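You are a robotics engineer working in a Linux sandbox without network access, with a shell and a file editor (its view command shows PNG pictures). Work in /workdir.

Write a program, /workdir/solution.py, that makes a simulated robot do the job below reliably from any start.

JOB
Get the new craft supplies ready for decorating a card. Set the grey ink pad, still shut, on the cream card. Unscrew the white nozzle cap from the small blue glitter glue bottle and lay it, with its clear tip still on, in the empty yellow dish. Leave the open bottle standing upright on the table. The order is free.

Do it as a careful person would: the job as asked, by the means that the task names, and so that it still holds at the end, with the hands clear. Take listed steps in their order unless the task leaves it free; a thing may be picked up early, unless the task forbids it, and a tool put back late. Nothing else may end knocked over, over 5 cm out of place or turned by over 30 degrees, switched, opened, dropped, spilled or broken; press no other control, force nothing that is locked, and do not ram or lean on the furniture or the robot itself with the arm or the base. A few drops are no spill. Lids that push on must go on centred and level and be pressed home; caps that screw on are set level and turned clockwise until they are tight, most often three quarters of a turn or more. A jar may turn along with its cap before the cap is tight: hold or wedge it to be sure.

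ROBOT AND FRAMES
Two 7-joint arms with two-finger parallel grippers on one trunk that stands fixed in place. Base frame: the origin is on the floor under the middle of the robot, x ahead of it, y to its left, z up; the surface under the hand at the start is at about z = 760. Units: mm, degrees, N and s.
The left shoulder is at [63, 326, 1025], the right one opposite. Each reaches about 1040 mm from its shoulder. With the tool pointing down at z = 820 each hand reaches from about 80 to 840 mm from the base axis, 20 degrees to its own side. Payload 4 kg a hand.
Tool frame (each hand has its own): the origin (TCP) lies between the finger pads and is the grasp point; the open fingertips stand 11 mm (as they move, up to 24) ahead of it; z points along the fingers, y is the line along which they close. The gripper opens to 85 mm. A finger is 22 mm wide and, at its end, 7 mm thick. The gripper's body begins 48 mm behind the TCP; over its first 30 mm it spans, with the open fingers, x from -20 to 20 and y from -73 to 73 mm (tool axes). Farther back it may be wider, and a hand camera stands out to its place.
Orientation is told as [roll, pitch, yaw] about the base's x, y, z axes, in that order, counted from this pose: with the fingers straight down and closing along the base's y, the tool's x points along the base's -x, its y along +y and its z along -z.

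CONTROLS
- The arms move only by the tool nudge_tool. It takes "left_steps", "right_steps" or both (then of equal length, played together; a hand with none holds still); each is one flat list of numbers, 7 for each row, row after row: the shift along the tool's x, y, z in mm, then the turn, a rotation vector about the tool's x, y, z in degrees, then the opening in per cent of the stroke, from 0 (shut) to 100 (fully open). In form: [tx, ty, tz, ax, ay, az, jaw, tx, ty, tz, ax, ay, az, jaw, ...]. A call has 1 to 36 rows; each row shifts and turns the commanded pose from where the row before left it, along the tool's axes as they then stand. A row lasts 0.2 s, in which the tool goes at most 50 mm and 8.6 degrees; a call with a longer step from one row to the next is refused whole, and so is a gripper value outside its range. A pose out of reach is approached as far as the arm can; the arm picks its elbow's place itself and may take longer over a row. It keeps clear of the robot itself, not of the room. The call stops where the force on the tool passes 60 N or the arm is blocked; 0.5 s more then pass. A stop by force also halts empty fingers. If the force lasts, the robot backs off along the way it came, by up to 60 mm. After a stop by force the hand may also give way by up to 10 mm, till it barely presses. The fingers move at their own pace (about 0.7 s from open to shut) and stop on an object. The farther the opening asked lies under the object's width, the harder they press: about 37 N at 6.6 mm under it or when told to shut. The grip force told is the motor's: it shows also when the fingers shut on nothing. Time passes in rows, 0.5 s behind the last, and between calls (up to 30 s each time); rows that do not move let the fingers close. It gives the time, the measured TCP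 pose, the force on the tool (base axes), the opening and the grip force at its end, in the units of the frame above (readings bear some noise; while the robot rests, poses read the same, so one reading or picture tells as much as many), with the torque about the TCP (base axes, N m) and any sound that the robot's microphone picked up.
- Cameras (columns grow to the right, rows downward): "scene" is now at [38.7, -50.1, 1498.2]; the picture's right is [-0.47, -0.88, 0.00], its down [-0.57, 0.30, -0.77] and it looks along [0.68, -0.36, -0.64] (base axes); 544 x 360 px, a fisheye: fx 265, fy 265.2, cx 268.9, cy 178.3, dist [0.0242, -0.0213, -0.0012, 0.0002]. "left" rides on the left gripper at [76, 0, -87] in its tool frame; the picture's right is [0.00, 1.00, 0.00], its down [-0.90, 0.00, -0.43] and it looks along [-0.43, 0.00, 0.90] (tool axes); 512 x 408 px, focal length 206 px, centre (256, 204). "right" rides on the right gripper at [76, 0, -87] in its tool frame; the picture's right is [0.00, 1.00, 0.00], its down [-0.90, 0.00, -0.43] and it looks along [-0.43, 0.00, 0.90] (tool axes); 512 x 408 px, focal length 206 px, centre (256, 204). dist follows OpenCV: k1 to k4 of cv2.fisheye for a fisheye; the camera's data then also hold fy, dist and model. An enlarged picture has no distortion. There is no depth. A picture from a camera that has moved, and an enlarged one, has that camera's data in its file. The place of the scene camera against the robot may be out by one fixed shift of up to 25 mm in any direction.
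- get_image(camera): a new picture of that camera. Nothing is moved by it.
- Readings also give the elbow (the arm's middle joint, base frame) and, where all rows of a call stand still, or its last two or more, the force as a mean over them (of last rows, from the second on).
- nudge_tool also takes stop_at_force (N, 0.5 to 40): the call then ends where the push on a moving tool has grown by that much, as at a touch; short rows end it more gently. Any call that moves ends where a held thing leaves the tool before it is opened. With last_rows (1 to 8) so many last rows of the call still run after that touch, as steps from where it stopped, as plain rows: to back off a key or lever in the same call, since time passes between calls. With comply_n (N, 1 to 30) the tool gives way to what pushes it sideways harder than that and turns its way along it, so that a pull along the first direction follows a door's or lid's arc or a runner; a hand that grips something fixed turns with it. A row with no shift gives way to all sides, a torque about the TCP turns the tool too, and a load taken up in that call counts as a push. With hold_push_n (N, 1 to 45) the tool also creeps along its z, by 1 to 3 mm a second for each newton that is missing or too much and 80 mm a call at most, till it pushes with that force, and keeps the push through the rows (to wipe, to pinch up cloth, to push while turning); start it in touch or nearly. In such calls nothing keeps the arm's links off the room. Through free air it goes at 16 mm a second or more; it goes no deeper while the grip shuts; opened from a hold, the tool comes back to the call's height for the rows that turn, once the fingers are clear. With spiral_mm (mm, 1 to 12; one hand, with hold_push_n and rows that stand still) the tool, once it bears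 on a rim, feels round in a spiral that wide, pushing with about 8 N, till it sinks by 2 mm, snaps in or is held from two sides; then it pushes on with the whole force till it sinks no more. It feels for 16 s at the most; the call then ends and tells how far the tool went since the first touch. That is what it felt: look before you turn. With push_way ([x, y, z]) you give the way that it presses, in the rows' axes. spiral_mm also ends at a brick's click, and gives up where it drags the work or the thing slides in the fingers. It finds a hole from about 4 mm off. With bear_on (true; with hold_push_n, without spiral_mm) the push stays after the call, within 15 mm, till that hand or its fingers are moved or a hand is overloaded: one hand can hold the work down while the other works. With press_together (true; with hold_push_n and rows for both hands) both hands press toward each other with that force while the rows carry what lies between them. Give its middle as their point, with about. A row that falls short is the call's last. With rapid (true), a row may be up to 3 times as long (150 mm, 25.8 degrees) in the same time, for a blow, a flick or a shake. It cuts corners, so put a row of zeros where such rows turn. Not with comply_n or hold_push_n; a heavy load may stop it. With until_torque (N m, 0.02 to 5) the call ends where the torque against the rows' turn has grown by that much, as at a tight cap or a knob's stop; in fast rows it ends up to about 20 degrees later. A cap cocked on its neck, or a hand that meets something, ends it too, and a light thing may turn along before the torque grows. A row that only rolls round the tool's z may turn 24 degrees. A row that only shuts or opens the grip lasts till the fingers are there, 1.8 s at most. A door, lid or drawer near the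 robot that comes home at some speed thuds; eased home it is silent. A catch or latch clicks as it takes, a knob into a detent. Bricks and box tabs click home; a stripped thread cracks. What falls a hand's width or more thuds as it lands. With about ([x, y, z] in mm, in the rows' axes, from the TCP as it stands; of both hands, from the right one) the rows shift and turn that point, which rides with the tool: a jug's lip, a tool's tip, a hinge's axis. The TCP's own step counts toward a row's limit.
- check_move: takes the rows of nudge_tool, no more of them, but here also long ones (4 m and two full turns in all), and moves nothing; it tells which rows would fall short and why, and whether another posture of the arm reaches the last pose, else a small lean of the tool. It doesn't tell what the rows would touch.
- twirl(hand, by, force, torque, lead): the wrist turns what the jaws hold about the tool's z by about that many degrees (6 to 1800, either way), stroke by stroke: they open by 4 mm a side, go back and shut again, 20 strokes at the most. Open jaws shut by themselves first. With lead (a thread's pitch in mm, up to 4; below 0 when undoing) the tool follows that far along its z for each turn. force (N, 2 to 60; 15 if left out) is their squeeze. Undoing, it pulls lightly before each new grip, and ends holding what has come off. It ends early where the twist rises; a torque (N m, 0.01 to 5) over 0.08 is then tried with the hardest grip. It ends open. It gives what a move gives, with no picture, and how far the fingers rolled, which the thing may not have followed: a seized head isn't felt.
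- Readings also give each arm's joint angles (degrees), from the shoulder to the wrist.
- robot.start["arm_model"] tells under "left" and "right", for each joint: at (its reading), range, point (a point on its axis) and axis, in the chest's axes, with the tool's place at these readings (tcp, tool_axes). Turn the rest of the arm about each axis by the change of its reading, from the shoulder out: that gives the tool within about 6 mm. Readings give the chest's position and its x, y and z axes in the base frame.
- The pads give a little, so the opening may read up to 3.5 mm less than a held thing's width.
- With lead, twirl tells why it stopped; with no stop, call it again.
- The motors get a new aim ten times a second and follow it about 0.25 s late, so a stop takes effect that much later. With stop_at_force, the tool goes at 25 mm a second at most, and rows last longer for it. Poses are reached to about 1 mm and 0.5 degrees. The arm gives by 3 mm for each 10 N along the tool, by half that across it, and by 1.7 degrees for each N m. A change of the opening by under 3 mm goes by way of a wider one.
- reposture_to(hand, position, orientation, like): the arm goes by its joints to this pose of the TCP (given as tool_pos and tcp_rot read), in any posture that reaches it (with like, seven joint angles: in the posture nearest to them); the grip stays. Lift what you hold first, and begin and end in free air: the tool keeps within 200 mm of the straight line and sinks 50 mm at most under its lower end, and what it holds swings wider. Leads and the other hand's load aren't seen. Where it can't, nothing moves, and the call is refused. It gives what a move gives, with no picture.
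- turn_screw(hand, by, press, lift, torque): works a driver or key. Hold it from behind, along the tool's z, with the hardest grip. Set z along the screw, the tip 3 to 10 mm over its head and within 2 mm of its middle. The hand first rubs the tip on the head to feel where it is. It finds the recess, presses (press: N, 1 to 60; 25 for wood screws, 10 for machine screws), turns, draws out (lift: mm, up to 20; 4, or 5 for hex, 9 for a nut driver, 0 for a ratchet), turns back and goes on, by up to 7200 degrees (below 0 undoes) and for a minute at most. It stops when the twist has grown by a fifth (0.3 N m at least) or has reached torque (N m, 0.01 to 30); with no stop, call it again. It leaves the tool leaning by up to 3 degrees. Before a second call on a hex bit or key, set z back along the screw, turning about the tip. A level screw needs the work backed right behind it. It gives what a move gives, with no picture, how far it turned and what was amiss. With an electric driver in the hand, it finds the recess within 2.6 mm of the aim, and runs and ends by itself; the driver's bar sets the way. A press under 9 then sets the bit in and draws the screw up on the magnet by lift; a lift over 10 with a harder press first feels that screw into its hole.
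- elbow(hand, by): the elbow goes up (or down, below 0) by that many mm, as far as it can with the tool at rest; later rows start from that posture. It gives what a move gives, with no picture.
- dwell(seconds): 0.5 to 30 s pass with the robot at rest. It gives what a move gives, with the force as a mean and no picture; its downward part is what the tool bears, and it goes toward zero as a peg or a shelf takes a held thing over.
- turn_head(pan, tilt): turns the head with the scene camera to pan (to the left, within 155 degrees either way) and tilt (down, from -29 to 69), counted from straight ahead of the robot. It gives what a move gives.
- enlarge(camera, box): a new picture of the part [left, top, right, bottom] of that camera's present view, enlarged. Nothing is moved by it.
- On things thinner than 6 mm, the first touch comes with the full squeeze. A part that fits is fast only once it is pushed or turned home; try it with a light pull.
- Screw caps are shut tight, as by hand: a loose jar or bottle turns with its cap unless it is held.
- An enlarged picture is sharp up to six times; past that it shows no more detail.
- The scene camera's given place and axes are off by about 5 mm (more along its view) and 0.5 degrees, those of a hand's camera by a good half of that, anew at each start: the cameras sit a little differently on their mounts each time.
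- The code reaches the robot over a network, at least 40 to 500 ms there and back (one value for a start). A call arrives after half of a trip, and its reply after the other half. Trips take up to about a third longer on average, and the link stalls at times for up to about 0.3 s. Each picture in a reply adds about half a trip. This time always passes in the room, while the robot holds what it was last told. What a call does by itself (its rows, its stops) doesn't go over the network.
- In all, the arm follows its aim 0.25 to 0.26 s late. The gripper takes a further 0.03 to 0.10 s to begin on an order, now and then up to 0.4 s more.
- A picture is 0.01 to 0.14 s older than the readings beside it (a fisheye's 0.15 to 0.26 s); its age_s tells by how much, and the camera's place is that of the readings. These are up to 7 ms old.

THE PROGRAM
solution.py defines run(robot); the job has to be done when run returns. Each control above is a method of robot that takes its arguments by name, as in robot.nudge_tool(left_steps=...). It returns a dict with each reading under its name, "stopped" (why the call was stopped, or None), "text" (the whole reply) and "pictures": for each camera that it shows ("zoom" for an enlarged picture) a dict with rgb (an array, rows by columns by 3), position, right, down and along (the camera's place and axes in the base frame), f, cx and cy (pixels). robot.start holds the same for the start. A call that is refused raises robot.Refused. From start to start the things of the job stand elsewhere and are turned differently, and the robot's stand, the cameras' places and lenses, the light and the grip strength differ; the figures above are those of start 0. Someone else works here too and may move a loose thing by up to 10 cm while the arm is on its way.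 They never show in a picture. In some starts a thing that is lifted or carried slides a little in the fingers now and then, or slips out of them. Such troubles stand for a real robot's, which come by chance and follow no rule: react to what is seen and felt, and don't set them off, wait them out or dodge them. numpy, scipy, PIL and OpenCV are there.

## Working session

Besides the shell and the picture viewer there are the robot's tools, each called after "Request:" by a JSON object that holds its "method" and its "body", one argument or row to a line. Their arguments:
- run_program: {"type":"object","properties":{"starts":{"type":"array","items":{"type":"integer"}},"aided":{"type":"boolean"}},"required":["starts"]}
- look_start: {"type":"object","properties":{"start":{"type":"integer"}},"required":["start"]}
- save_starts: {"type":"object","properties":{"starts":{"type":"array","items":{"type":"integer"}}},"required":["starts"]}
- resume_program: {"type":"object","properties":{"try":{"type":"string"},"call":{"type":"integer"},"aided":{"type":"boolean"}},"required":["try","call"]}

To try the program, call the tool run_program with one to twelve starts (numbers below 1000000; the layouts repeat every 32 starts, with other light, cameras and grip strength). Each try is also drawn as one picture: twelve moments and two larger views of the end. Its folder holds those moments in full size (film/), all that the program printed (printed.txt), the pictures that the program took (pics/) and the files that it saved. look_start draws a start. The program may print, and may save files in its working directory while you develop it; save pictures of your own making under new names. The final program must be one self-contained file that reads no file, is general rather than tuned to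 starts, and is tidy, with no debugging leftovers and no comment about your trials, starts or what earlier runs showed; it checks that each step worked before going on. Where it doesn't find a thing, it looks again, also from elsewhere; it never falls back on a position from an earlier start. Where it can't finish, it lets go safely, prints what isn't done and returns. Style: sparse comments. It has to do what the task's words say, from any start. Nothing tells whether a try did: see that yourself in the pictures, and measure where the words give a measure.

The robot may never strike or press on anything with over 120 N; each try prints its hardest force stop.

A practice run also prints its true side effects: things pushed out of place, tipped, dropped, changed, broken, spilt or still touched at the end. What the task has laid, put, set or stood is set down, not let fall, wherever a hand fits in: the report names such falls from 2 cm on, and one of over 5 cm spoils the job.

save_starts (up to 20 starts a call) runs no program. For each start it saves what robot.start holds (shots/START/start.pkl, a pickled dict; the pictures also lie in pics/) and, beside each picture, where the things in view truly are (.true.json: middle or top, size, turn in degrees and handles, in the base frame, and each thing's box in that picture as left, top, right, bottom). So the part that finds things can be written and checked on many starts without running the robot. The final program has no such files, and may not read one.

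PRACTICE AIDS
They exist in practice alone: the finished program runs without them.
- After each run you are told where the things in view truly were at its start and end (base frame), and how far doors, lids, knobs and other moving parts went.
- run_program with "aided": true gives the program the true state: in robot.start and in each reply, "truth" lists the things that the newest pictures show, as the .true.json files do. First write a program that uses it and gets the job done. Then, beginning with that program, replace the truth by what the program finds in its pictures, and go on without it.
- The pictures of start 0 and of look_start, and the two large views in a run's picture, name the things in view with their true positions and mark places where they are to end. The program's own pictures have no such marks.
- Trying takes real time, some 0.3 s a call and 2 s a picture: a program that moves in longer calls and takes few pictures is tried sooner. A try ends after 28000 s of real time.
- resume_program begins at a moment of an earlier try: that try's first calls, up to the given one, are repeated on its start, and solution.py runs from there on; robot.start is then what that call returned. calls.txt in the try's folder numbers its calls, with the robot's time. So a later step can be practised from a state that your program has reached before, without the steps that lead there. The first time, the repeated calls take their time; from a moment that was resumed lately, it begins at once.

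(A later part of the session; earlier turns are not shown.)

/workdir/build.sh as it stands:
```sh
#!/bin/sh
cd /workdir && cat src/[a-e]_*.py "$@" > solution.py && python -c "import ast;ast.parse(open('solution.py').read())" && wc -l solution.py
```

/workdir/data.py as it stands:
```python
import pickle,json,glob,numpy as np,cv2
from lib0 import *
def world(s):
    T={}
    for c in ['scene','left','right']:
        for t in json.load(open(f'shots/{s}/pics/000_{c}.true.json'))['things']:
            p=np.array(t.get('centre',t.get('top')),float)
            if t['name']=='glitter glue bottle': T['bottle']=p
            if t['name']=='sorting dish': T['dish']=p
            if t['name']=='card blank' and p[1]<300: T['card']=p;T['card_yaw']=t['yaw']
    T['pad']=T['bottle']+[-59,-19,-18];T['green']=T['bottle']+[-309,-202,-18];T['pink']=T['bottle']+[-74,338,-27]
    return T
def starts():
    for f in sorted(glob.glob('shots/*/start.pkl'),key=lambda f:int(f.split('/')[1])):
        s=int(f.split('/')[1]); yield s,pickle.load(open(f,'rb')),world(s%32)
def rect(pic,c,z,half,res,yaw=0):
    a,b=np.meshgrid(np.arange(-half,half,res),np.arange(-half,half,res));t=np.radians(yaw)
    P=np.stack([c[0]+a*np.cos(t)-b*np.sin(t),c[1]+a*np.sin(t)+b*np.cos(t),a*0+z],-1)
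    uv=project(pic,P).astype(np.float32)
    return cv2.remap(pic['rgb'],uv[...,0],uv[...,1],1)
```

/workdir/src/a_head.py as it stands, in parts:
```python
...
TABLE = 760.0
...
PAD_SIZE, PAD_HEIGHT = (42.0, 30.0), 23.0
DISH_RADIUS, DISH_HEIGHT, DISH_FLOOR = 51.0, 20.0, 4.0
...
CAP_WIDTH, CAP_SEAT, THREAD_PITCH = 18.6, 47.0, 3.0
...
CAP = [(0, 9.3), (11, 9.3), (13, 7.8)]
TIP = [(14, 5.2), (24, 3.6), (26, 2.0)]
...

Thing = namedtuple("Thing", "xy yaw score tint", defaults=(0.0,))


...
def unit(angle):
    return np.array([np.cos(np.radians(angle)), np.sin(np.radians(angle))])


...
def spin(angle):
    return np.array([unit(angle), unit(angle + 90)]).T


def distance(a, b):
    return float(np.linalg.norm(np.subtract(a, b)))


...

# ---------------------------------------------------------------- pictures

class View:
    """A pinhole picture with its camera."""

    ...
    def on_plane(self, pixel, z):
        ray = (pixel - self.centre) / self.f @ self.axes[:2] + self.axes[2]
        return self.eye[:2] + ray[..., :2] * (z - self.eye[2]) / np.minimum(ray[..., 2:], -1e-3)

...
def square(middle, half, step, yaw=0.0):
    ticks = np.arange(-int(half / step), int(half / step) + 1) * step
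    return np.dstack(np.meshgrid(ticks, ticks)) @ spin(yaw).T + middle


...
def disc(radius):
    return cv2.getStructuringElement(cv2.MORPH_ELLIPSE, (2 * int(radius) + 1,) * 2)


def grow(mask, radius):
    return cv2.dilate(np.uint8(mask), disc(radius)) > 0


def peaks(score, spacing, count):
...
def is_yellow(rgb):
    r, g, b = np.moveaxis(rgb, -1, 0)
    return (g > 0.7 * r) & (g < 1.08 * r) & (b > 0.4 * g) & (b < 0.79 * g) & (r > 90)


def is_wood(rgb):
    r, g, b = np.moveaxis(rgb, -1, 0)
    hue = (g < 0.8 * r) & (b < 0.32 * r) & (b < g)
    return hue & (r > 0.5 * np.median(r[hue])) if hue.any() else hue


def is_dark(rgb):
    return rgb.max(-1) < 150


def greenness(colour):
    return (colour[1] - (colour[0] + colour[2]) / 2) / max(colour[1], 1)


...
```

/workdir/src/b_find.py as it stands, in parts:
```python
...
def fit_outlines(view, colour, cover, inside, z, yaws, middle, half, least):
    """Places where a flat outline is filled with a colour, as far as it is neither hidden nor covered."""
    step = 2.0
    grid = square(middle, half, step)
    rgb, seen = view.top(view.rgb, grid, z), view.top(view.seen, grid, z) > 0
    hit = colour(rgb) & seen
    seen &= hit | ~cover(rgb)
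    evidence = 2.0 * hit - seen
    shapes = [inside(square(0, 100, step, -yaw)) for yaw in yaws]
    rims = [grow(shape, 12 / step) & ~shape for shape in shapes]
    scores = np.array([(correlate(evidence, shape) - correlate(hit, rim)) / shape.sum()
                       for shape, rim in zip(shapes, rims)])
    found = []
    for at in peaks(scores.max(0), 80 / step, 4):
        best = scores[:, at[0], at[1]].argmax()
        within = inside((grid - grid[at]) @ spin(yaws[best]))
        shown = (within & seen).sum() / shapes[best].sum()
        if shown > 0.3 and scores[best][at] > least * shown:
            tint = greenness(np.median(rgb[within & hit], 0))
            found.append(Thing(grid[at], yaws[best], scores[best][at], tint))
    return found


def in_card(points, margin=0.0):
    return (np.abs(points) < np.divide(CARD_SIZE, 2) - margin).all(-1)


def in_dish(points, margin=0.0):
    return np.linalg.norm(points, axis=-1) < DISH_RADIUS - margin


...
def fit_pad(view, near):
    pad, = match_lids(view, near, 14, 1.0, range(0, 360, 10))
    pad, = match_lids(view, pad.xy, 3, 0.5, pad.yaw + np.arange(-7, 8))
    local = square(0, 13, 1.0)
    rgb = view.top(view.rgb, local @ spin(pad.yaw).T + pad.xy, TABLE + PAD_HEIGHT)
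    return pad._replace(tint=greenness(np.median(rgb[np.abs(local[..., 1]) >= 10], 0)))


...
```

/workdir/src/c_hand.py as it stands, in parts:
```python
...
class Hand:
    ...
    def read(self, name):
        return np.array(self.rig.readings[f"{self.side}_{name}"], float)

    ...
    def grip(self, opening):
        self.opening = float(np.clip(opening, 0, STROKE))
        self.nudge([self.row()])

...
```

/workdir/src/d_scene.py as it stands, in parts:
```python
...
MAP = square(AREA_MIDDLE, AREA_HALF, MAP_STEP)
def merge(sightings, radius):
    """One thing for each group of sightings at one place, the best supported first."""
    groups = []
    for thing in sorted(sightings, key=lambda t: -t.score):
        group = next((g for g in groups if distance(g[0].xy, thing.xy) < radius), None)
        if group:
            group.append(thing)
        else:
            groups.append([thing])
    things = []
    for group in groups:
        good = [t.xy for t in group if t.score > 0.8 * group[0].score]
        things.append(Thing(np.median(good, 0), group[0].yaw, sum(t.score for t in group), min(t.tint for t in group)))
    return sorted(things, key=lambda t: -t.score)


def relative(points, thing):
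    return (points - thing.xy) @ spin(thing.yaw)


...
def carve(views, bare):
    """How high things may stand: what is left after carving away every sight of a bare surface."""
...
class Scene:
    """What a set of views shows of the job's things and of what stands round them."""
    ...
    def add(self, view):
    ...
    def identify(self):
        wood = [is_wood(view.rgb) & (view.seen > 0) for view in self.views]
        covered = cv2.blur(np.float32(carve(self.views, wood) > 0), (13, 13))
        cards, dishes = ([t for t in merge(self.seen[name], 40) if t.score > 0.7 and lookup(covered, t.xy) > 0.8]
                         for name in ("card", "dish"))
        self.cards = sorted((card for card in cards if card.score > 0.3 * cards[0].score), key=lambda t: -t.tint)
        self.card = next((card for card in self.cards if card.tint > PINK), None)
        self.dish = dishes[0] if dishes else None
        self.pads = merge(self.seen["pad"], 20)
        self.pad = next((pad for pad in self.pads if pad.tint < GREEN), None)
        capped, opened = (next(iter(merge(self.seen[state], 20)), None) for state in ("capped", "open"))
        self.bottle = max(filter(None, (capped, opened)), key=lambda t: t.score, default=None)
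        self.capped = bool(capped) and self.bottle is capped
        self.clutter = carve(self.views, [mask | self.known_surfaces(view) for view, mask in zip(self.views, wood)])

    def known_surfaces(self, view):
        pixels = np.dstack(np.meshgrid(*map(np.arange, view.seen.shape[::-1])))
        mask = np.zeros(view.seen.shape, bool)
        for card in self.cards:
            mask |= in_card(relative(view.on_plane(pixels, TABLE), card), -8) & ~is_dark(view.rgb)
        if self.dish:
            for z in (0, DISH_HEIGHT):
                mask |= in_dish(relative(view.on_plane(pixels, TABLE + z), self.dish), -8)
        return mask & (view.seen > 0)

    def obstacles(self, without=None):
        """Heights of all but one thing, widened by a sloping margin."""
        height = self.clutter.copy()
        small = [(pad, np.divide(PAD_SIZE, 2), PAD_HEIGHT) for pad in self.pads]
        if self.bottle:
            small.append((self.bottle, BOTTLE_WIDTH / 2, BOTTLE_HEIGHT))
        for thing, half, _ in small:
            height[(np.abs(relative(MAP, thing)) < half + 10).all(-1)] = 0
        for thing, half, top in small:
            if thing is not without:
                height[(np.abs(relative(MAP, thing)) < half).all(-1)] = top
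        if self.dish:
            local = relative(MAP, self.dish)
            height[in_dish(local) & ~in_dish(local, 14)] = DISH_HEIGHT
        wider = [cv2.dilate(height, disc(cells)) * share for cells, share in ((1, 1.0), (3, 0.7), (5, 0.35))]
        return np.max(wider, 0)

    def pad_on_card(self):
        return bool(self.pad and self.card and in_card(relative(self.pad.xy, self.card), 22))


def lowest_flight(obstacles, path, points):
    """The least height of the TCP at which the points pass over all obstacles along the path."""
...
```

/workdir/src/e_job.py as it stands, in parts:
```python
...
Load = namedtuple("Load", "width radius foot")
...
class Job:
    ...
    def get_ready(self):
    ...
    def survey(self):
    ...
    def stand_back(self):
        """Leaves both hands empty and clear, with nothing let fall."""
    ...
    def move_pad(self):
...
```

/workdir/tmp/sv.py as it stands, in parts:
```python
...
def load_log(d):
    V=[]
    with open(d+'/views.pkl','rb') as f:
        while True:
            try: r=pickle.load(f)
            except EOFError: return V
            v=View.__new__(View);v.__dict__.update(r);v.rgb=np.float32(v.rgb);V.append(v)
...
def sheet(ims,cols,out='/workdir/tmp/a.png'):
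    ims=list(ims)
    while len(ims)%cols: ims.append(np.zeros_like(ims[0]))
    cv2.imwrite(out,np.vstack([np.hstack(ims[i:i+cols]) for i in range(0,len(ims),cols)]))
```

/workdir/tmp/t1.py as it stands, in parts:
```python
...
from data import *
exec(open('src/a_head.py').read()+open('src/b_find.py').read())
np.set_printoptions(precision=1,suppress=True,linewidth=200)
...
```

View /workdir/tmp/a.png

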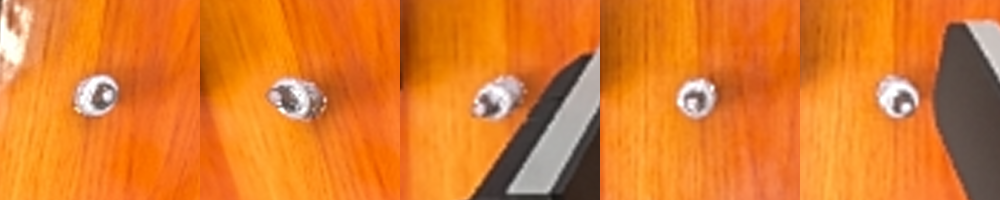

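```bash
cd /workdir && python - <<'E'
p='src/b_find.py';s=open(p).read()
old=s[s.index("        within = inside((grid - grid[at])"):s.index("    return found\n\n\ndef in_card")]
new='''        local = (grid - grid[at]) @ spin(yaws[best])
        shown, core = (inside(local) & seen).sum() / shapes[best].sum(), inside(local, 8) & seen
        if shown > 0.3 and core.any() and scores[best][at] > least * shown:
            tint = np.percentile(greenness(cv2.blur(rgb, (3, 3))[core]), 20)
            found.append(Thing(grid[at], yaws[best], scores[best][at], tint))
'''
s=s.replace(old,new);open(p,'w').write(s)
p='src/a_head.py';s=open(p).read()
s=s.replace('''def greenness(colour):
    return (colour[1] - (colour[0] + colour[2]) / 2) / max(colour[1], 1)''','''def greenness(rgb):
    r, g, b = np.moveaxis(rgb, -1, 0)
    return (g - (r + b) / 2) / np.maximum(g, 1)''')
open(p,'w').write(s)
E
cat > tmp/exp1.py <<'E'

def _take(self, width, radius, foot):
    self.left.grip(width - 2.5)
    print("grip", self.left.width, self.left.read("grasp_force"))
    self.load = Load(width, radius, foot - self.left.xyz)
Job.take = _take
Hand.holds = lambda self, width: self.opening < width - 2 and abs(self.width - width) < 1.6
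def run(robot):
    job = Job(robot)
    job.get_ready(); job.survey()
    try:
        job.move_pad()
    except Setback as why:
        print(why)
        job.stand_back(); job.survey()
E
./build.sh tmp/dev.py tmp/exp1.py
```

```text
1059 solution.py
```

Request:
{"method": "run_program", "body": {
  "starts": [7],
  "aided": true
}}

```text
start 7: the program ran to its end; ended at 75 s after 36 calls; force stops 0; side effects: none; picture: runs/014_start7/film.png
truly, at the start (base frame, mm): ink pad middle [630.0, -17.0, 769.0], turned -108.0 degrees; card blank middle [360.0, -112.0, 760.0], turned 53.0 degrees; glitter glue bottle middle [689.0, 2.0, 787.0], turned -32.0 degrees; sorting dish top [314.0, -55.0, 765.0], turned 99.0 degrees; beaded stick pin middle [518.0, 147.0, 812.0], turned -90.0 degrees; beaded stick pin middle [518.0, 177.0, 812.0], turned -90.0 degrees; beaded stick pin middle [518.0, 207.0, 812.0], turned -90.0 degrees; tassel pack lid middle [522.0, -237.0, 769.0], turned to -0.0 degrees (shut 0.0, open 168.0); tassel chain middle [507.0, -206.0, 764.0], turned to 0.0 degrees (shut 0.0, open 75.0); tassel chain middle [509.0, -215.0, 764.0], turned to 0.0 degrees (shut 0.0, open 75.0); tassel chain middle [526.0, -207.0, 764.0], turned to 0.0 degrees (shut 0.0, open 75.0); tassel chain middle [529.0, -198.0, 764.0], turned to 0.0 degrees (shut 0.0, open 75.0); tassel chain middle [505.0, -226.0, 764.0], turned to 0.0 degrees (shut 0.0, open 75.0); tassel chain middle [527.0, -216.0, 764.0], turned to 0.0 degrees (shut 0.0, open 75.0); tassel chain middle [524.0, -227.0, 764.0], turned to 0.0 degrees (shut 0.0, open 75.0); tassel chain middle [526.0, -236.0, 764.0], turned to 0.0 degrees (shut 0.0, open 75.0)
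truly, at the end (base frame, mm): ink pad middle [506.0, -53.0, 769.0], turned -110.0 degrees; card blank middle [360.0, -112.0, 760.0], turned 53.0 degrees; glitter glue bottle middle [689.0, 2.0, 787.0], turned -32.0 degrees; sorting dish top [314.0, -55.0, 765.0], turned 99.0 degrees; beaded stick pin middle [518.0, 207.0, 812.0], turned -90.0 degrees; beaded stick pin middle [518.0, 177.0, 812.0], turned -90.0 degrees; beaded stick pin middle [518.0, 147.0, 812.0], turned -90.0 degrees; leaf charm middle [594.0, 232.0, 765.0], turned -151.0 degrees; star charm middle [623.0, 222.0, 765.0], turned 119.0 degrees; charm dish middle [605.0, 212.0, 770.0], turned -90.0 degrees; flower charm middle [587.0, 202.0, 766.0], turned -61.0 degrees; heart charm middle [615.0, 194.0, 765.0], turned 29.0 degrees; rubber stamp middle [495.0, 275.0, 774.0], turned -84.0 degrees; card blank middle [615.0, 340.0, 760.0], turned -94.0 degrees; stick pin blank middle [585.0, 146.0, 763.0], turned -90.0 degrees; rubber stamp middle [499.0, 323.0, 774.0], turned -98.0 degrees
truly, parts that move: tassel pack lid turns from 0 (shut) to 168 (open) degrees: -0 at the start, -0 to -0 on the way, -0 at the end; tassel chain turns from 0 (shut) to 75 (open) degrees: 0 at the start, 0 to 0 on the way, 0 at the end; tassel chain turns from 0 (shut) to 75 (open) degrees: 0 at the start, 0 to 0 on the way, 0 at the end; tassel chain turns from 0 (shut) to 75 (open) degrees: 0 at the start, 0 to 0 on the way, 0 at the end; tassel chain turns from 0 (shut) to 75 (open) degrees: 0 at the start, 0 to 0 on the way, 0 at the end; tassel chain turns from 0 (shut) to 75 (open) degrees: 0 at the start, 0 to 0 on the way, 0 at the end; tassel chain turns from 0 (shut) to 75 (open) degrees: 0 at the start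, 0 to 0 on the way, 0 at the end; tassel chain turns from 0 (shut) to 75 (open) degrees: 0 at the start, 0 to 0 on the way, 0 at the end
grip 41.9 10.6
the left hand did not get there: stopped in row 13 (left hand): the held thing left the tool; the commanded pose is now the measured one
```

```bash
cd /workdir && grep -m1 -B5 -A3 "SETBACK" runs/014_start7/dev.txt | cut -c1-300; grep -A2 -B6 "^24\|^23" runs/014_start7/calls.txt | cut -c1-200 | tail -8
```

```text
18 move_pad>creep l t44.8 p 629.3,-15.7,786.1 r 0.0,12.1,161.6 F 0.0,-0.1,-0.3 T 0.02 w 62.5
19 move_pad>look l
20 move_pad>creep l t45.8 p 627.1,-16.2,785.8 r 0.0,12.0,163.1 F 0.2,-0.3,-0.6 T 0.0 w 62.5
21 move_pad>grip l t47.5 p 627.2,-16.3,785.9 r 0.0,12.0,163.1 F 0.4,0.2,0.3 T 0.02 w 41.9
22 move_pad>deliver>carry l t50.8 p 444.7,-72.6,816.8 r 0.2,12.1,163.1 F -0.3,-0.5,0.3 T 0.02 w 39.8 STOP in row 13 (left hand): the held thing left the tool; the commanded  [ink pad [506, -53, 769] y-110.0 t0] [ink pad lid [506, -53, 777] y-110.0 t0]
SETBACK the left hand did not get there: stopped in row 13 (left hand): the held thing left the tool; the commanded pose is now the measured one
23 stand_back>grip l t51.6 p 446.8,-71.1,816.7 r 0.1,12.1,163.2 F 0.1,0.4,-0.3 T -0.02 w 39.8
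24 stand_back>feel l t53.0 p 443.4,-70.0,831.5 r 0.1,12.1,163.2 F 0.0,0.1,-0.8 T -0.02 w 39.8
25 stand_back l t54.1 p 424.5,-65.0,918.6 r 0.2,12.2,163.2 F 0.4,0.0,-0.1 T -0.02 w 39.8
19 44.9 s get_image
20 45.8 s nudge_tool
21 47.5 s nudge_tool
22 50.8 s nudge_tool
23 51.6 s nudge_tool
24 53.0 s nudge_tool
25 54.1 s nudge_tool
26 55.7 s nudge_tool
```

```bash
cd /workdir && cp -r src tmp/src_v1 && python - <<'E'
p='src/a_head.py';s=open(p).read()
s=s.replace('''Thing = namedtuple("Thing", "xy yaw score tint", defaults=(0.0,))
''','''Thing = namedtuple("Thing", "xy yaw score tint shape", defaults=(0.0, None))
# One way of resting on the table: points of the hull, and grips as (turn against the thing, width).
Shape = namedtuple("Shape", "points grips")
''')
s=s.replace('''def is_dark(rgb):
    return rgb.max(-1) < 150


''','')
s=s.replace('''

# ---------------------------------------------------------------- pictures
''','''

def resting(points, order, grips):
    points = np.array(points, float)[:, order]
    return Shape(points - (0, 0, points[:, 2].min()), grips)


def placed(shape, xy, yaw, base=TABLE):
    return np.column_stack([shape.points[:, :2] @ spin(yaw).T + xy, shape.points[:, 2] + base])


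PAD_HULL = [(i * x, j * y, k * PAD_HEIGHT / 2) for x, y in ((21, 9), (15, 15), (5, 15))
            for i, j, k in product((-1, 1), repeat=3)]
CAP_HULL = [(*r * unit(angle), h - 6) for h, r in CAP + TIP[1:] for angle in range(0, 360, 30)]
PAD_UPRIGHT = resting(PAD_HULL, [0, 1, 2], [(90, 42), (270, 42), (0, 30), (180, 30)])
PAD_TIPPED = [resting(PAD_HULL, order, [(90, width), (270, width)])
              for order, width in (([0, 1, 2], 42), ([0, 2, 1], 42), ([1, 2, 0], 30))]
CAP_STANDING = resting(CAP_HULL, [0, 1, 2], [(turn, CAP_WIDTH) for turn in range(0, 360, 30)])
CAP_LYING = resting(CAP_HULL, [2, 1, 0], [(0, CAP_WIDTH), (180, CAP_WIDTH)])


# ---------------------------------------------------------------- pictures
''')
open(p,'w').write(s)

p='src/b_find.py';s=open(p).read()
s=s.replace("pad._replace(tint=greenness(np.median(rgb[np.abs(local[..., 1]) >= 10], 0)))","pad._replace(tint=greenness(np.median(rgb[np.abs(local[..., 1]) >= 10], 0)), shape=PAD_UPRIGHT)")
s+='''

def fit_shapes(views, marks, near, shapes, yaws=range(0, 360, 10)):
    """The shape and place whose silhouettes best match the marked pixels of the views."""
    z, reach, half = TABLE + 10, 55, 14
    grid = square(near, reach + half, 1.0)
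    tops = [view.top(mark, grid, z) for view, mark in zip(views, marks)]
    best = Thing(near, 0, -np.inf)
    for shape, yaw in product(shapes, yaws):
        score = 0
        for view, top in zip(views, tops):
            outline = view.on_plane(view.pixels(placed(shape, near, yaw)), z) - near + reach
            inside = np.zeros((2 * reach + 1,) * 2, np.uint8)
            cv2.fillConvexPoly(inside, cv2.convexHull(np.int32(np.rint(outline))), 1)
            rim = grow(inside, 4) & (inside == 0)
            kernel = inside / max(inside.sum(), 1) - rim / max(rim.sum(), 1)
            score += cv2.matchTemplate(top, np.float32(kernel), cv2.TM_CCORR) / len(views)
        _, match, _, where = cv2.minMaxLoc(score)
        if match > best.score:
            best = Thing(near + where - half, yaw, match, shape=shape)
    return best
'''
open(p,'w').write(s)

p='src/d_scene.py';s=open(p).read()
a=s.index("        self.clutter = carve(");b=s.index("    def obstacles(")
s=s[:a]+'''        marks = [self.marks(view) for view in self.views]
        self.clutter = carve(self.views, [(mark == 0) & (view.seen > 0) for view, mark in zip(self.views, marks)])
        marked = sum(view.top(mark, MAP, TABLE + 10) for view, mark in zip(self.views, marks))
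        shown = sum(view.top(np.float32(view.seen), MAP, TABLE + 10) for view in self.views)
        self.marked = cv2.blur(marked / np.maximum(shown, 1), (3, 3))

    def marks(self, view):
        """The pixels that show neither the table nor a card nor the dish."""
        pixels = np.dstack(np.meshgrid(*map(np.arange, view.seen.shape[::-1])))
        white = view.rgb.min(-1)
        bare, bright = is_wood(view.rgb), white > 0.8 * cv2.dilate(cv2.blur(white, (5, 5)), np.ones((61, 61)))
        for card in self.cards:
            bare |= in_card(relative(view.on_plane(pixels, TABLE), card), -8) & bright
        for z in (0, DISH_HEIGHT) if self.dish else ():
            bare |= in_dish(relative(view.on_plane(pixels, TABLE + z), self.dish), -8) & is_yellow(view.rgb)
        return np.float32(cv2.morphologyEx(view.seen & ~bare, cv2.MORPH_OPEN, disc(1)))

'''+s[b:]
s=s.replace('''        things.append(Thing(np.median(good, 0), group[0].yaw, sum(t.score for t in group), min(t.tint for t in group)))
''','''        things.append(group[0]._replace(xy=np.median(good, 0), score=sum(t.score for t in group),
                                        tint=min(t.tint for t in group)))
''')
open(p,'w').write(s)
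E
cat > tmp/t9.py <<'E'
exec(open('/workdir/tmp/sv.py').read())
def scenes(d):
    out=[];last=None
    for v in load_log(d):
        if 'look_from' in v.where:
            if last is None or v.n-last>3: out.append([])
            out[-1].append(v);last=v.n
    return out
def mk(vs):
    s=Scene()
    for v in vs[:5]: s.add(v)
    s.identify();return s
if __name__=='__main__':
  ims=[]
  for d in sys.argv[1:]:
    S=scenes(d);a,b=mk(S[0]),mk(S[-1])
    diff=b.marked-cv2.dilate(a.marked,disc(1))
    P=[(MAP[at],diff[at]) for at in peaks(diff,8,5)]
    M=[b.marks(v) for v in b.views]
    print(d[5:],'dish',b.dish.xy,[(tuple(int(x) for x in p),round(float(s),2),round(fit_shapes(b.views,M,p,[CAP_STANDING],[0]).score,2)) for p,s in P])
    im=np.dstack([b.clutter*2.5,a.marked*255,b.marked*255])
    ims.append(cv2.resize(np.uint8(im).transpose(1,0,2)[::-1,::-1][30:,20:-20],None,fx=2,fy=2,interpolation=cv2.INTER_NEAREST))
  sheet(ims[:9],3)
E
python tmp/t9.py runs/013_start23 runs/011_start7 runs/012_start{6,5,0,4,9,10} runs/013_start{14,16,17,18,19,20,21,24,25}
```

```text
013_start23 dish [382.  42.] [((524, 144), 1.0, 0.75), ((716, 112), 0.99, 0.25), ((548, -8), 0.56, 0.27), ((544, 28), 0.27, 0.11), ((728, 80), 0.24, 0.07)]
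011_start7 dish [316. -56.] [((684, 56), 0.92, 0.23), ((440, -52), 0.92, 0.23), ((312, -56), 0.43, 0.14), ((424, -24), 0.39, 0.21), ((412, 320), 0.37, 0.11)]
012_start6 dish [412.  -4.] [((576, -100), 0.9, 0.31), ((700, 44), 0.89, 0.23), ((544, -88), 0.68, 0.21), ((412, 116), 0.5, 0.34), ((716, 16), 0.46, 0.09)]
012_start5 dish [392. -43.] [((392, -48), 1.0, 0.29), ((712, 52), 0.92, 0.24), ((556, -48), 0.76, 0.41), ((160, -296), 0.64, 0.03), ((188, -280), 0.56, 0.03)]
012_start0 dish [476. -32.] [((476, -32), 1.0, 0.53), ((644, -52), 0.75, 0.22), ((704, 56), 0.62, 0.22), ((676, -44), 0.28, 0.13), ((708, 20), 0.26, 0.08)]
012_start4 dish [402. 190.] [((704, 48), 1.0, 0.21), ((400, 192), 1.0, 0.39), ((448, -28), 0.95, 0.32), ((432, 0), 0.51, 0.25), ((712, 12), 0.33, 0.1)]
012_start9 dish [354.  70.] [((356, 72), 1.0, 0.41), ((708, 72), 1.0, 0.24), ((504, 32), 0.74, 0.24), ((544, 20), 0.52, 0.24), ((292, -76), 0.4, 0.08)]
012_start10 dish [302. 180.] [((300, 184), 1.0, 0.41), ((528, 0), 0.88, 0.37), ((220, 76), 0.61, 0.08), ((160, 480), 0.56, 0.04), ((204, 460), 0.55, 0.03)]
013_start14 dish [334. 178.] [((336, 176), 1.0, 0.38), ((664, 4), 0.91, 0.23), ((524, -84), 0.7, 0.26), ((668, -28), 0.38, 0.15), ((520, -116), 0.28, 0.22)]
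013_start16 dish [372. 207.] [((372, 208), 1.0, 0.38), ((456, -60), 1.0, 0.3), ((448, -92), 0.8, 0.28), ((416, -44), 0.58, 0.13), ((448, -28), 0.54, 0.24)]
013_start17 dish [444. 212.] [((704, 48), 1.0, 0.22), ((440, 216), 0.82, 0.5), ((524, -12), 0.71, 0.32), ((496, -28), 0.39, 0.14), ((508, 16), 0.38, 0.19)]
013_start18 dish [264. -24.] [((260, -28), 1.0, 0.42), ((532, 0), 0.68, 0.29), ((524, 32), 0.42, 0.22), ((308, 340), 0.31, 0.05), ((420, 320), 0.27, 0.16)]
013_start19 dish [406. 255.] [((408, 252), 1.0, 0.27), ((520, -36), 0.95, 0.39), ((704, 56), 0.78, 0.26), ((480, -28), 0.76, 0.26), ((496, -60), 0.56, 0.18)]
013_start20 dish [322.  76.] [((324, 76), 1.0, 0.38), ((708, 56), 0.83, 0.24), ((536, 12), 0.69, 0.31), ((816, 488), 0.42, 0.11), ((532, 44), 0.34, 0.14)]
013_start21 dish [301.  61.] [((384, -68), 1.0, 0.19), ((300, 60), 0.99, 0.39), ((668, 8), 0.9, 0.25), ((368, -40), 0.56, 0.13), ((672, -24), 0.33, 0.11)]
013_start24 dish [267.  46.] [((608, 60), 0.96, 0.27), ((720, 72), 0.93, 0.24), ((636, 76), 0.63, 0.17), ((268, 48), 0.62, 0.39), ((724, 36), 0.47, 0.16)]
013_start25 dish [394. 218.] [((368, -4), 1.0, 0.28), ((392, 220), 1.0, 0.5), ((352, 24), 0.54, 0.16), ((532, 460), 0.27, 0.05), ((340, -20), 0.24, 0.1)]
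```

View /workdir/tmp/a.png

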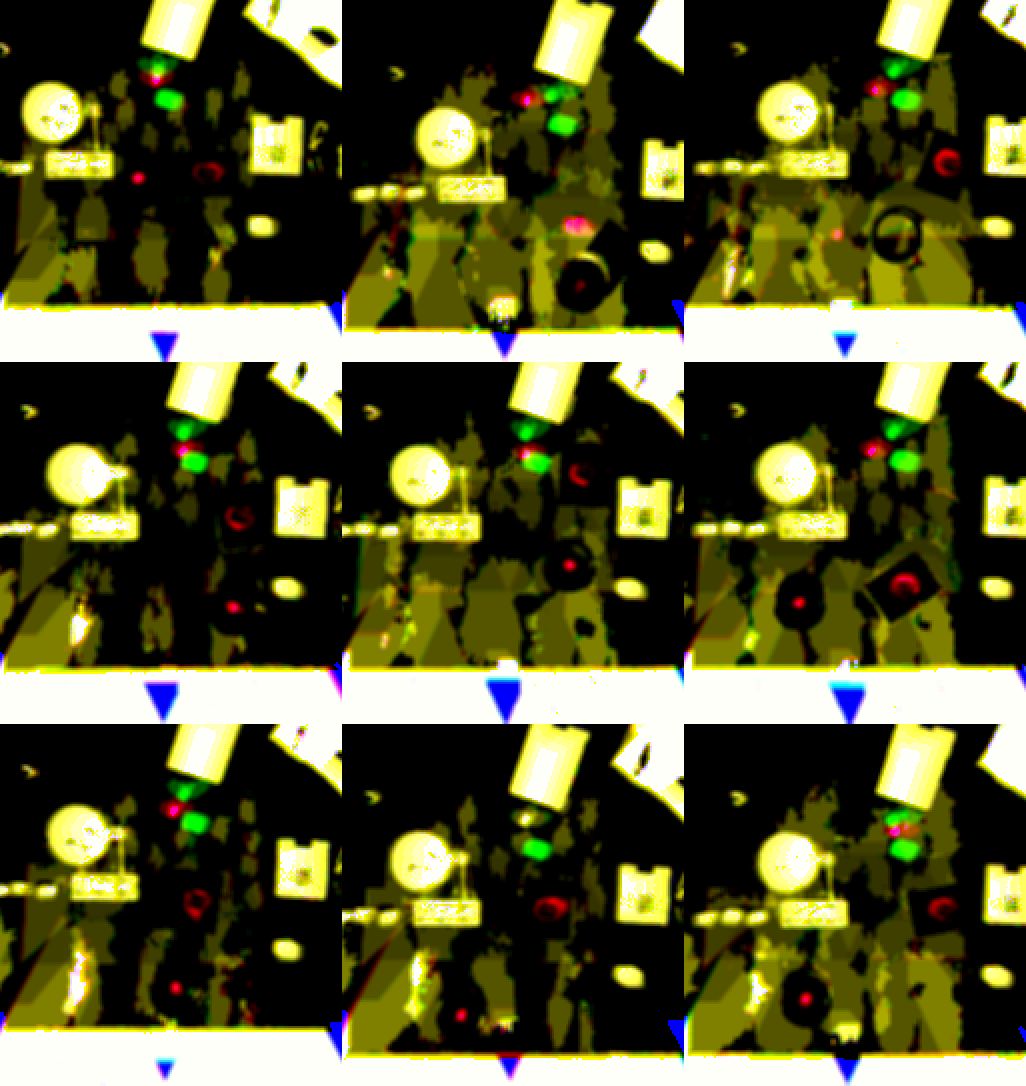

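```bash
cd /workdir && python - <<'E'
p='src/a_head.py';s=open(p).read()
s=s.replace('''def greenness(rgb):''','''def is_dark(rgb):
    return rgb.max(-1) < 150


def greenness(rgb):''')
open(p,'w').write(s)
p='src/b_find.py';s=open(p).read()
s=s[:s.index("def fit_shapes(")]+'''def fit_shapes(views, marks, near, shapes, yaws):
    """The shape and place whose silhouettes best match what the views mark on the table."""
    reach, half = 70, 14
    tops = [marks(view, square(near, reach + half, 1.0)) for view in views]
    best = Thing(near, 0, -np.inf)
    for shape, yaw in product(shapes, yaws):
        score = 0
        for view, top in zip(views, tops):
            outline = view.on_plane(view.pixels(placed(shape, near, yaw)), TABLE) - near + reach
            inside = np.zeros((2 * reach + 1,) * 2, np.uint8)
            cv2.fillConvexPoly(inside, cv2.convexHull(np.int32(np.rint(outline))), 1)
            rim = grow(inside, 4) & (inside == 0)
            kernel = inside / max(inside.sum(), 1) - rim / max(rim.sum(), 1)
            score += cv2.matchTemplate(top, np.float32(kernel), cv2.TM_CCORR) / len(views)
        _, match, _, where = cv2.minMaxLoc(score)
        if match > best.score:
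            best = Thing(near + where - half, yaw, match, shape=shape)
    return best
'''
open(p,'w').write(s)
p='src/d_scene.py';s=open(p).read()
a=s.index("        marks = [self.marks(view)");b=s.index("    def obstacles(")
s=s[:a]+'''        self.clutter = carve(self.views, [mask | self.known_surfaces(view) for view, mask in zip(self.views, wood)])
        shown = sum(view.top(np.float32(view.seen), MAP, TABLE) for view in self.views)
        self.marked = cv2.blur(sum(self.marks(view, MAP) for view in self.views) / np.maximum(shown, 1), (3, 3))

    def known_surfaces(self, view):
        pixels = np.dstack(np.meshgrid(*map(np.arange, view.seen.shape[::-1])))
        mask = np.zeros(view.seen.shape, bool)
        for card in self.cards:
            mask |= in_card(relative(view.on_plane(pixels, TABLE), card), -8) & ~is_dark(view.rgb)
        if self.dish:
            for z in (0, DISH_HEIGHT):
                mask |= in_dish(relative(view.on_plane(pixels, TABLE + z), self.dish), -8)
        return mask & (view.seen > 0)

    def marks(self, view, grid):
        """From 0 to 1, what is paler than the table or the dish round it, or darker than the card under it."""
        rgb, window = view.top(view.rgb, grid, TABLE), int(40 / distance(grid[0, 0], grid[0, 1])) * 2 + 1
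        seen, white = view.top(view.seen, grid, TABLE) > 0, rgb.min(-1)
        pale = np.clip(rgb[..., 2] / (rgb[..., 0] + 1), 0, 1)
        cards = [in_card(relative(grid, card), -5) for card in self.cards]
        dish = in_dish(relative(view.on_plane(view.pixels(np.dstack([grid, np.full(seen.shape, TABLE)])),
                                              TABLE + DISH_HEIGHT), self.dish), -5) if self.dish else seen & False
        table = seen & ~np.any(cards + [dish], 0)
        ground = np.where(table, pale, np.median(pale[table]) if table.any() else 0)
        ground = cv2.medianBlur(np.uint8(255 * ground), window) / 255
        if (dish & seen).any():
            ground[dish] = np.median(pale[dish & seen])
        marks = (pale - ground - 0.08) * 7
        shade = 1 - white / (cv2.dilate(cv2.blur(white, (3, 3)), np.ones((window, window))) + 1)
        for card in cards:
            marks = np.where(card & ~dish, np.minimum((shade - 0.1) * 8, (pale - 0.3) * 7), marks)
        return np.float32(np.clip(marks, 0, 1) * seen)

'''+s[b:]
open(p,'w').write(s)
E
cat > tmp/t9.py <<'E'
exec(open('/workdir/tmp/sv.py').read())
def scenes(d):
    out=[];last=None
    for v in load_log(d):
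        if 'look_from' in v.where:
            if last is None or v.n-last>3: out.append([])
            out[-1].append(v);last=v.n
    return out
def mk(vs):
    s=Scene()
    for v in vs[:5]: s.add(v)
    s.identify();return s
if __name__=='__main__':
  ims=[]
  for d in sys.argv[1:]:
    S=scenes(d);a,b=mk(S[0]),mk(S[-1])
    diff=b.marked-cv2.dilate(a.marked,disc(1))
    known=[t for t in b.pads+[b.bottle] if t]
    P=[(MAP[at],diff[at]) for at in peaks(diff,8,9) if all(distance(MAP[at],t.xy)>28 for t in known)][:3]
    print(d[5:],'dish',b.dish.xy,[(tuple(int(x) for x in p),round(float(s),2),round(fit_shapes(b.views,b.marks,p,[CAP_STANDING],[0]).score,2)) for p,s in P])
    im=np.dstack([b.clutter*0,a.marked*255,b.marked*255])
    ims.append(cv2.resize(np.uint8(im).transpose(1,0,2)[::-1,::-1][30:,20:-20],None,fx=2,fy=2,interpolation=cv2.INTER_NEAREST))
  sheet(ims[:6],3)
E
python tmp/t9.py runs/013_start23 runs/011_start7 runs/012_start{6,5,0,4,9,10} runs/013_start{14,16,17,18,19,20,21,24,25}
```

```text
013_start23 dish [382.  42.] [((524, 144), 0.99, 0.74), ((168, -136), 0.5, 0.06), ((168, -100), 0.49, 0.05)]
011_start7 dish [316. -56.] [((436, -36), 0.86, 0.25), ((432, -68), 0.59, 0.26), ((736, -24), 0.52, 0.16)]
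012_start6 dish [412.  -4.] [((412, 116), 0.88, 0.57), ((788, -16), 0.55, 0.09), ((160, -200), 0.4, 0.1)]
012_start5 dish [392. -43.] [((388, -48), 0.98, 0.3), ((160, -308), 0.58, 0.0), ((220, -276), 0.56, 0.0)]
012_start0 dish [476. -32.] [((476, -36), 0.89, 0.52), ((788, 40), 0.45, 0.14), ((224, -272), 0.42, 0.0)]
012_start4 dish [402. 190.] [((400, 192), 0.83, 0.37), ((244, 96), 0.56, 0.07), ((168, 224), 0.51, 0.06)]
012_start9 dish [354.  70.] [((352, 72), 0.89, 0.4), ((792, 36), 0.56, 0.12), ((780, 4), 0.45, 0.14)]
012_start10 dish [302. 180.] [((296, 184), 0.81, 0.38), ((160, 500), 0.67, 0.0), ((248, 448), 0.56, 0.0)]
013_start14 dish [334. 178.] [((328, 180), 0.85, 0.37), ((732, -32), 0.56, 0.14), ((672, -40), 0.34, 0.15)]
013_start16 dish [372. 207.] [((444, -84), 0.91, 0.17), ((248, 120), 0.87, 0.05), ((368, 208), 0.84, 0.36)]
013_start17 dish [444. 212.] [((440, 220), 0.73, 0.48), ((788, -16), 0.48, 0.11), ((212, -140), 0.41, 0.05)]
013_start18 dish [264. -24.] [((260, -28), 0.97, 0.43), ((268, 424), 0.37, 0.06), ((160, 484), 0.33, 0.0)]
013_start19 dish [406. 255.] [((504, -64), 0.76, 0.18), ((788, 40), 0.62, 0.13), ((400, 260), 0.59, 0.23)]
013_start20 dish [322.  76.] [((320, 76), 0.8, 0.32), ((212, 92), 0.77, 0.0), ((216, 60), 0.45, 0.0)]
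013_start21 dish [301.  61.] [((296, 60), 0.88, 0.36), ((736, -28), 0.45, 0.15), ((680, -40), 0.35, 0.12)]
013_start24 dish [267.  46.] [((256, 52), 0.91, 0.38), ((240, 432), 0.4, 0.0), ((160, 484), 0.33, 0.0)]
013_start25 dish [394. 218.] [((388, 220), 0.75, 0.46), ((792, -340), 0.26, 0.01), ((248, 420), 0.25, 0.06)]
```

View /workdir/tmp/a.png

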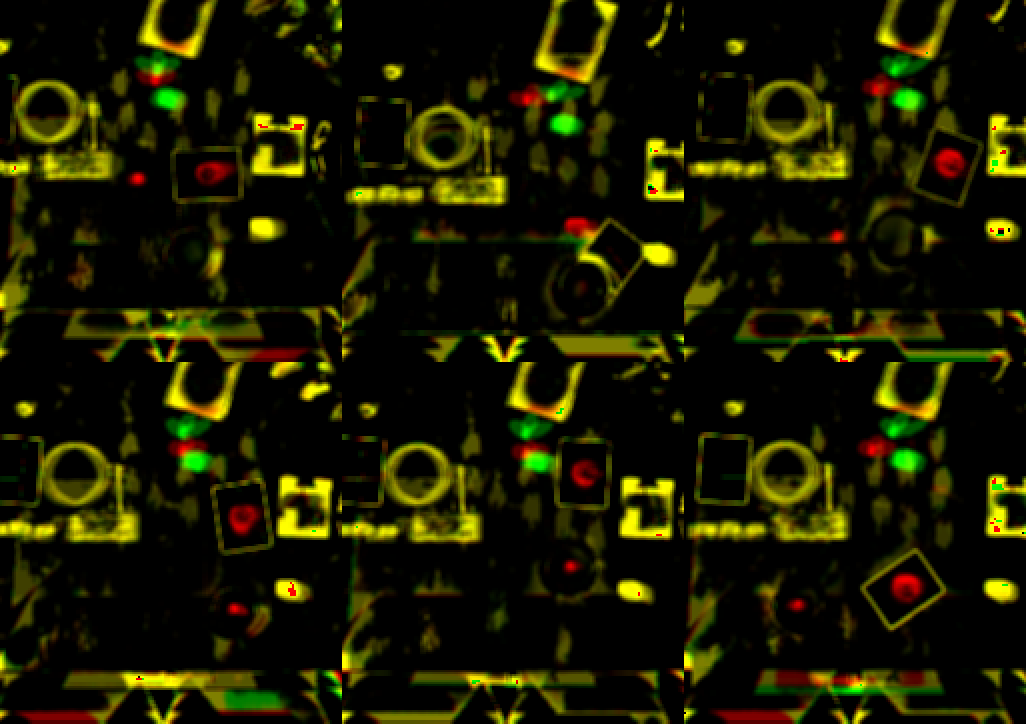

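```bash
cd /workdir && cat > tmp/t10.py <<'E'
exec(open('/workdir/tmp/t9.py').read().split("if __name__")[0])
ims=[]
for d,p,sh in (('runs/013_start19',(408,253),[CAP_STANDING]),('runs/012_start5',(391,-45),[CAP_STANDING]),('runs/011_start7',(428,-46),PAD_TIPPED)):
    b=mk(scenes(d)[-1]);p=np.array(p,float)
    t=fit_shapes(b.views,b.marks,p,sh,range(0,180,10));print(t.xy,t.yaw,t.score,[t.shape is s for s in sh])
    r1=[];r2=[]
    for v in b.views:
        g=square(p,84,1.0);m=b.marks(v,g)[34:-34,34:-34];rgb=v.top(v.rgb,g,760)[34:-34,34:-34]
        o=cv2.convexHull(np.int32(2*(v.on_plane(v.pixels(placed(t.shape,t.xy,t.yaw)),760)-p+50.5)))
        a=cv2.resize(np.uint8(rgb[...,::-1]),None,fx=2,fy=2);c=cv2.resize(np.uint8(np.dstack([m*255]*3)),None,fx=2,fy=2)
        cv2.polylines(c,[o],True,(0,0,255),1);r1.append(a[20:-20]);r2.append(c[20:-20])
    ims+=r1+r2
sheet(ims,5)
E
python tmp/t10.py
```

```text
[405. 254.] 20 0.23176579177379608 [True]
[391. -45.] 20 0.291300892829895 [True]
[431. -46.] 100 0.37124893069267273 [True, False, False]
```

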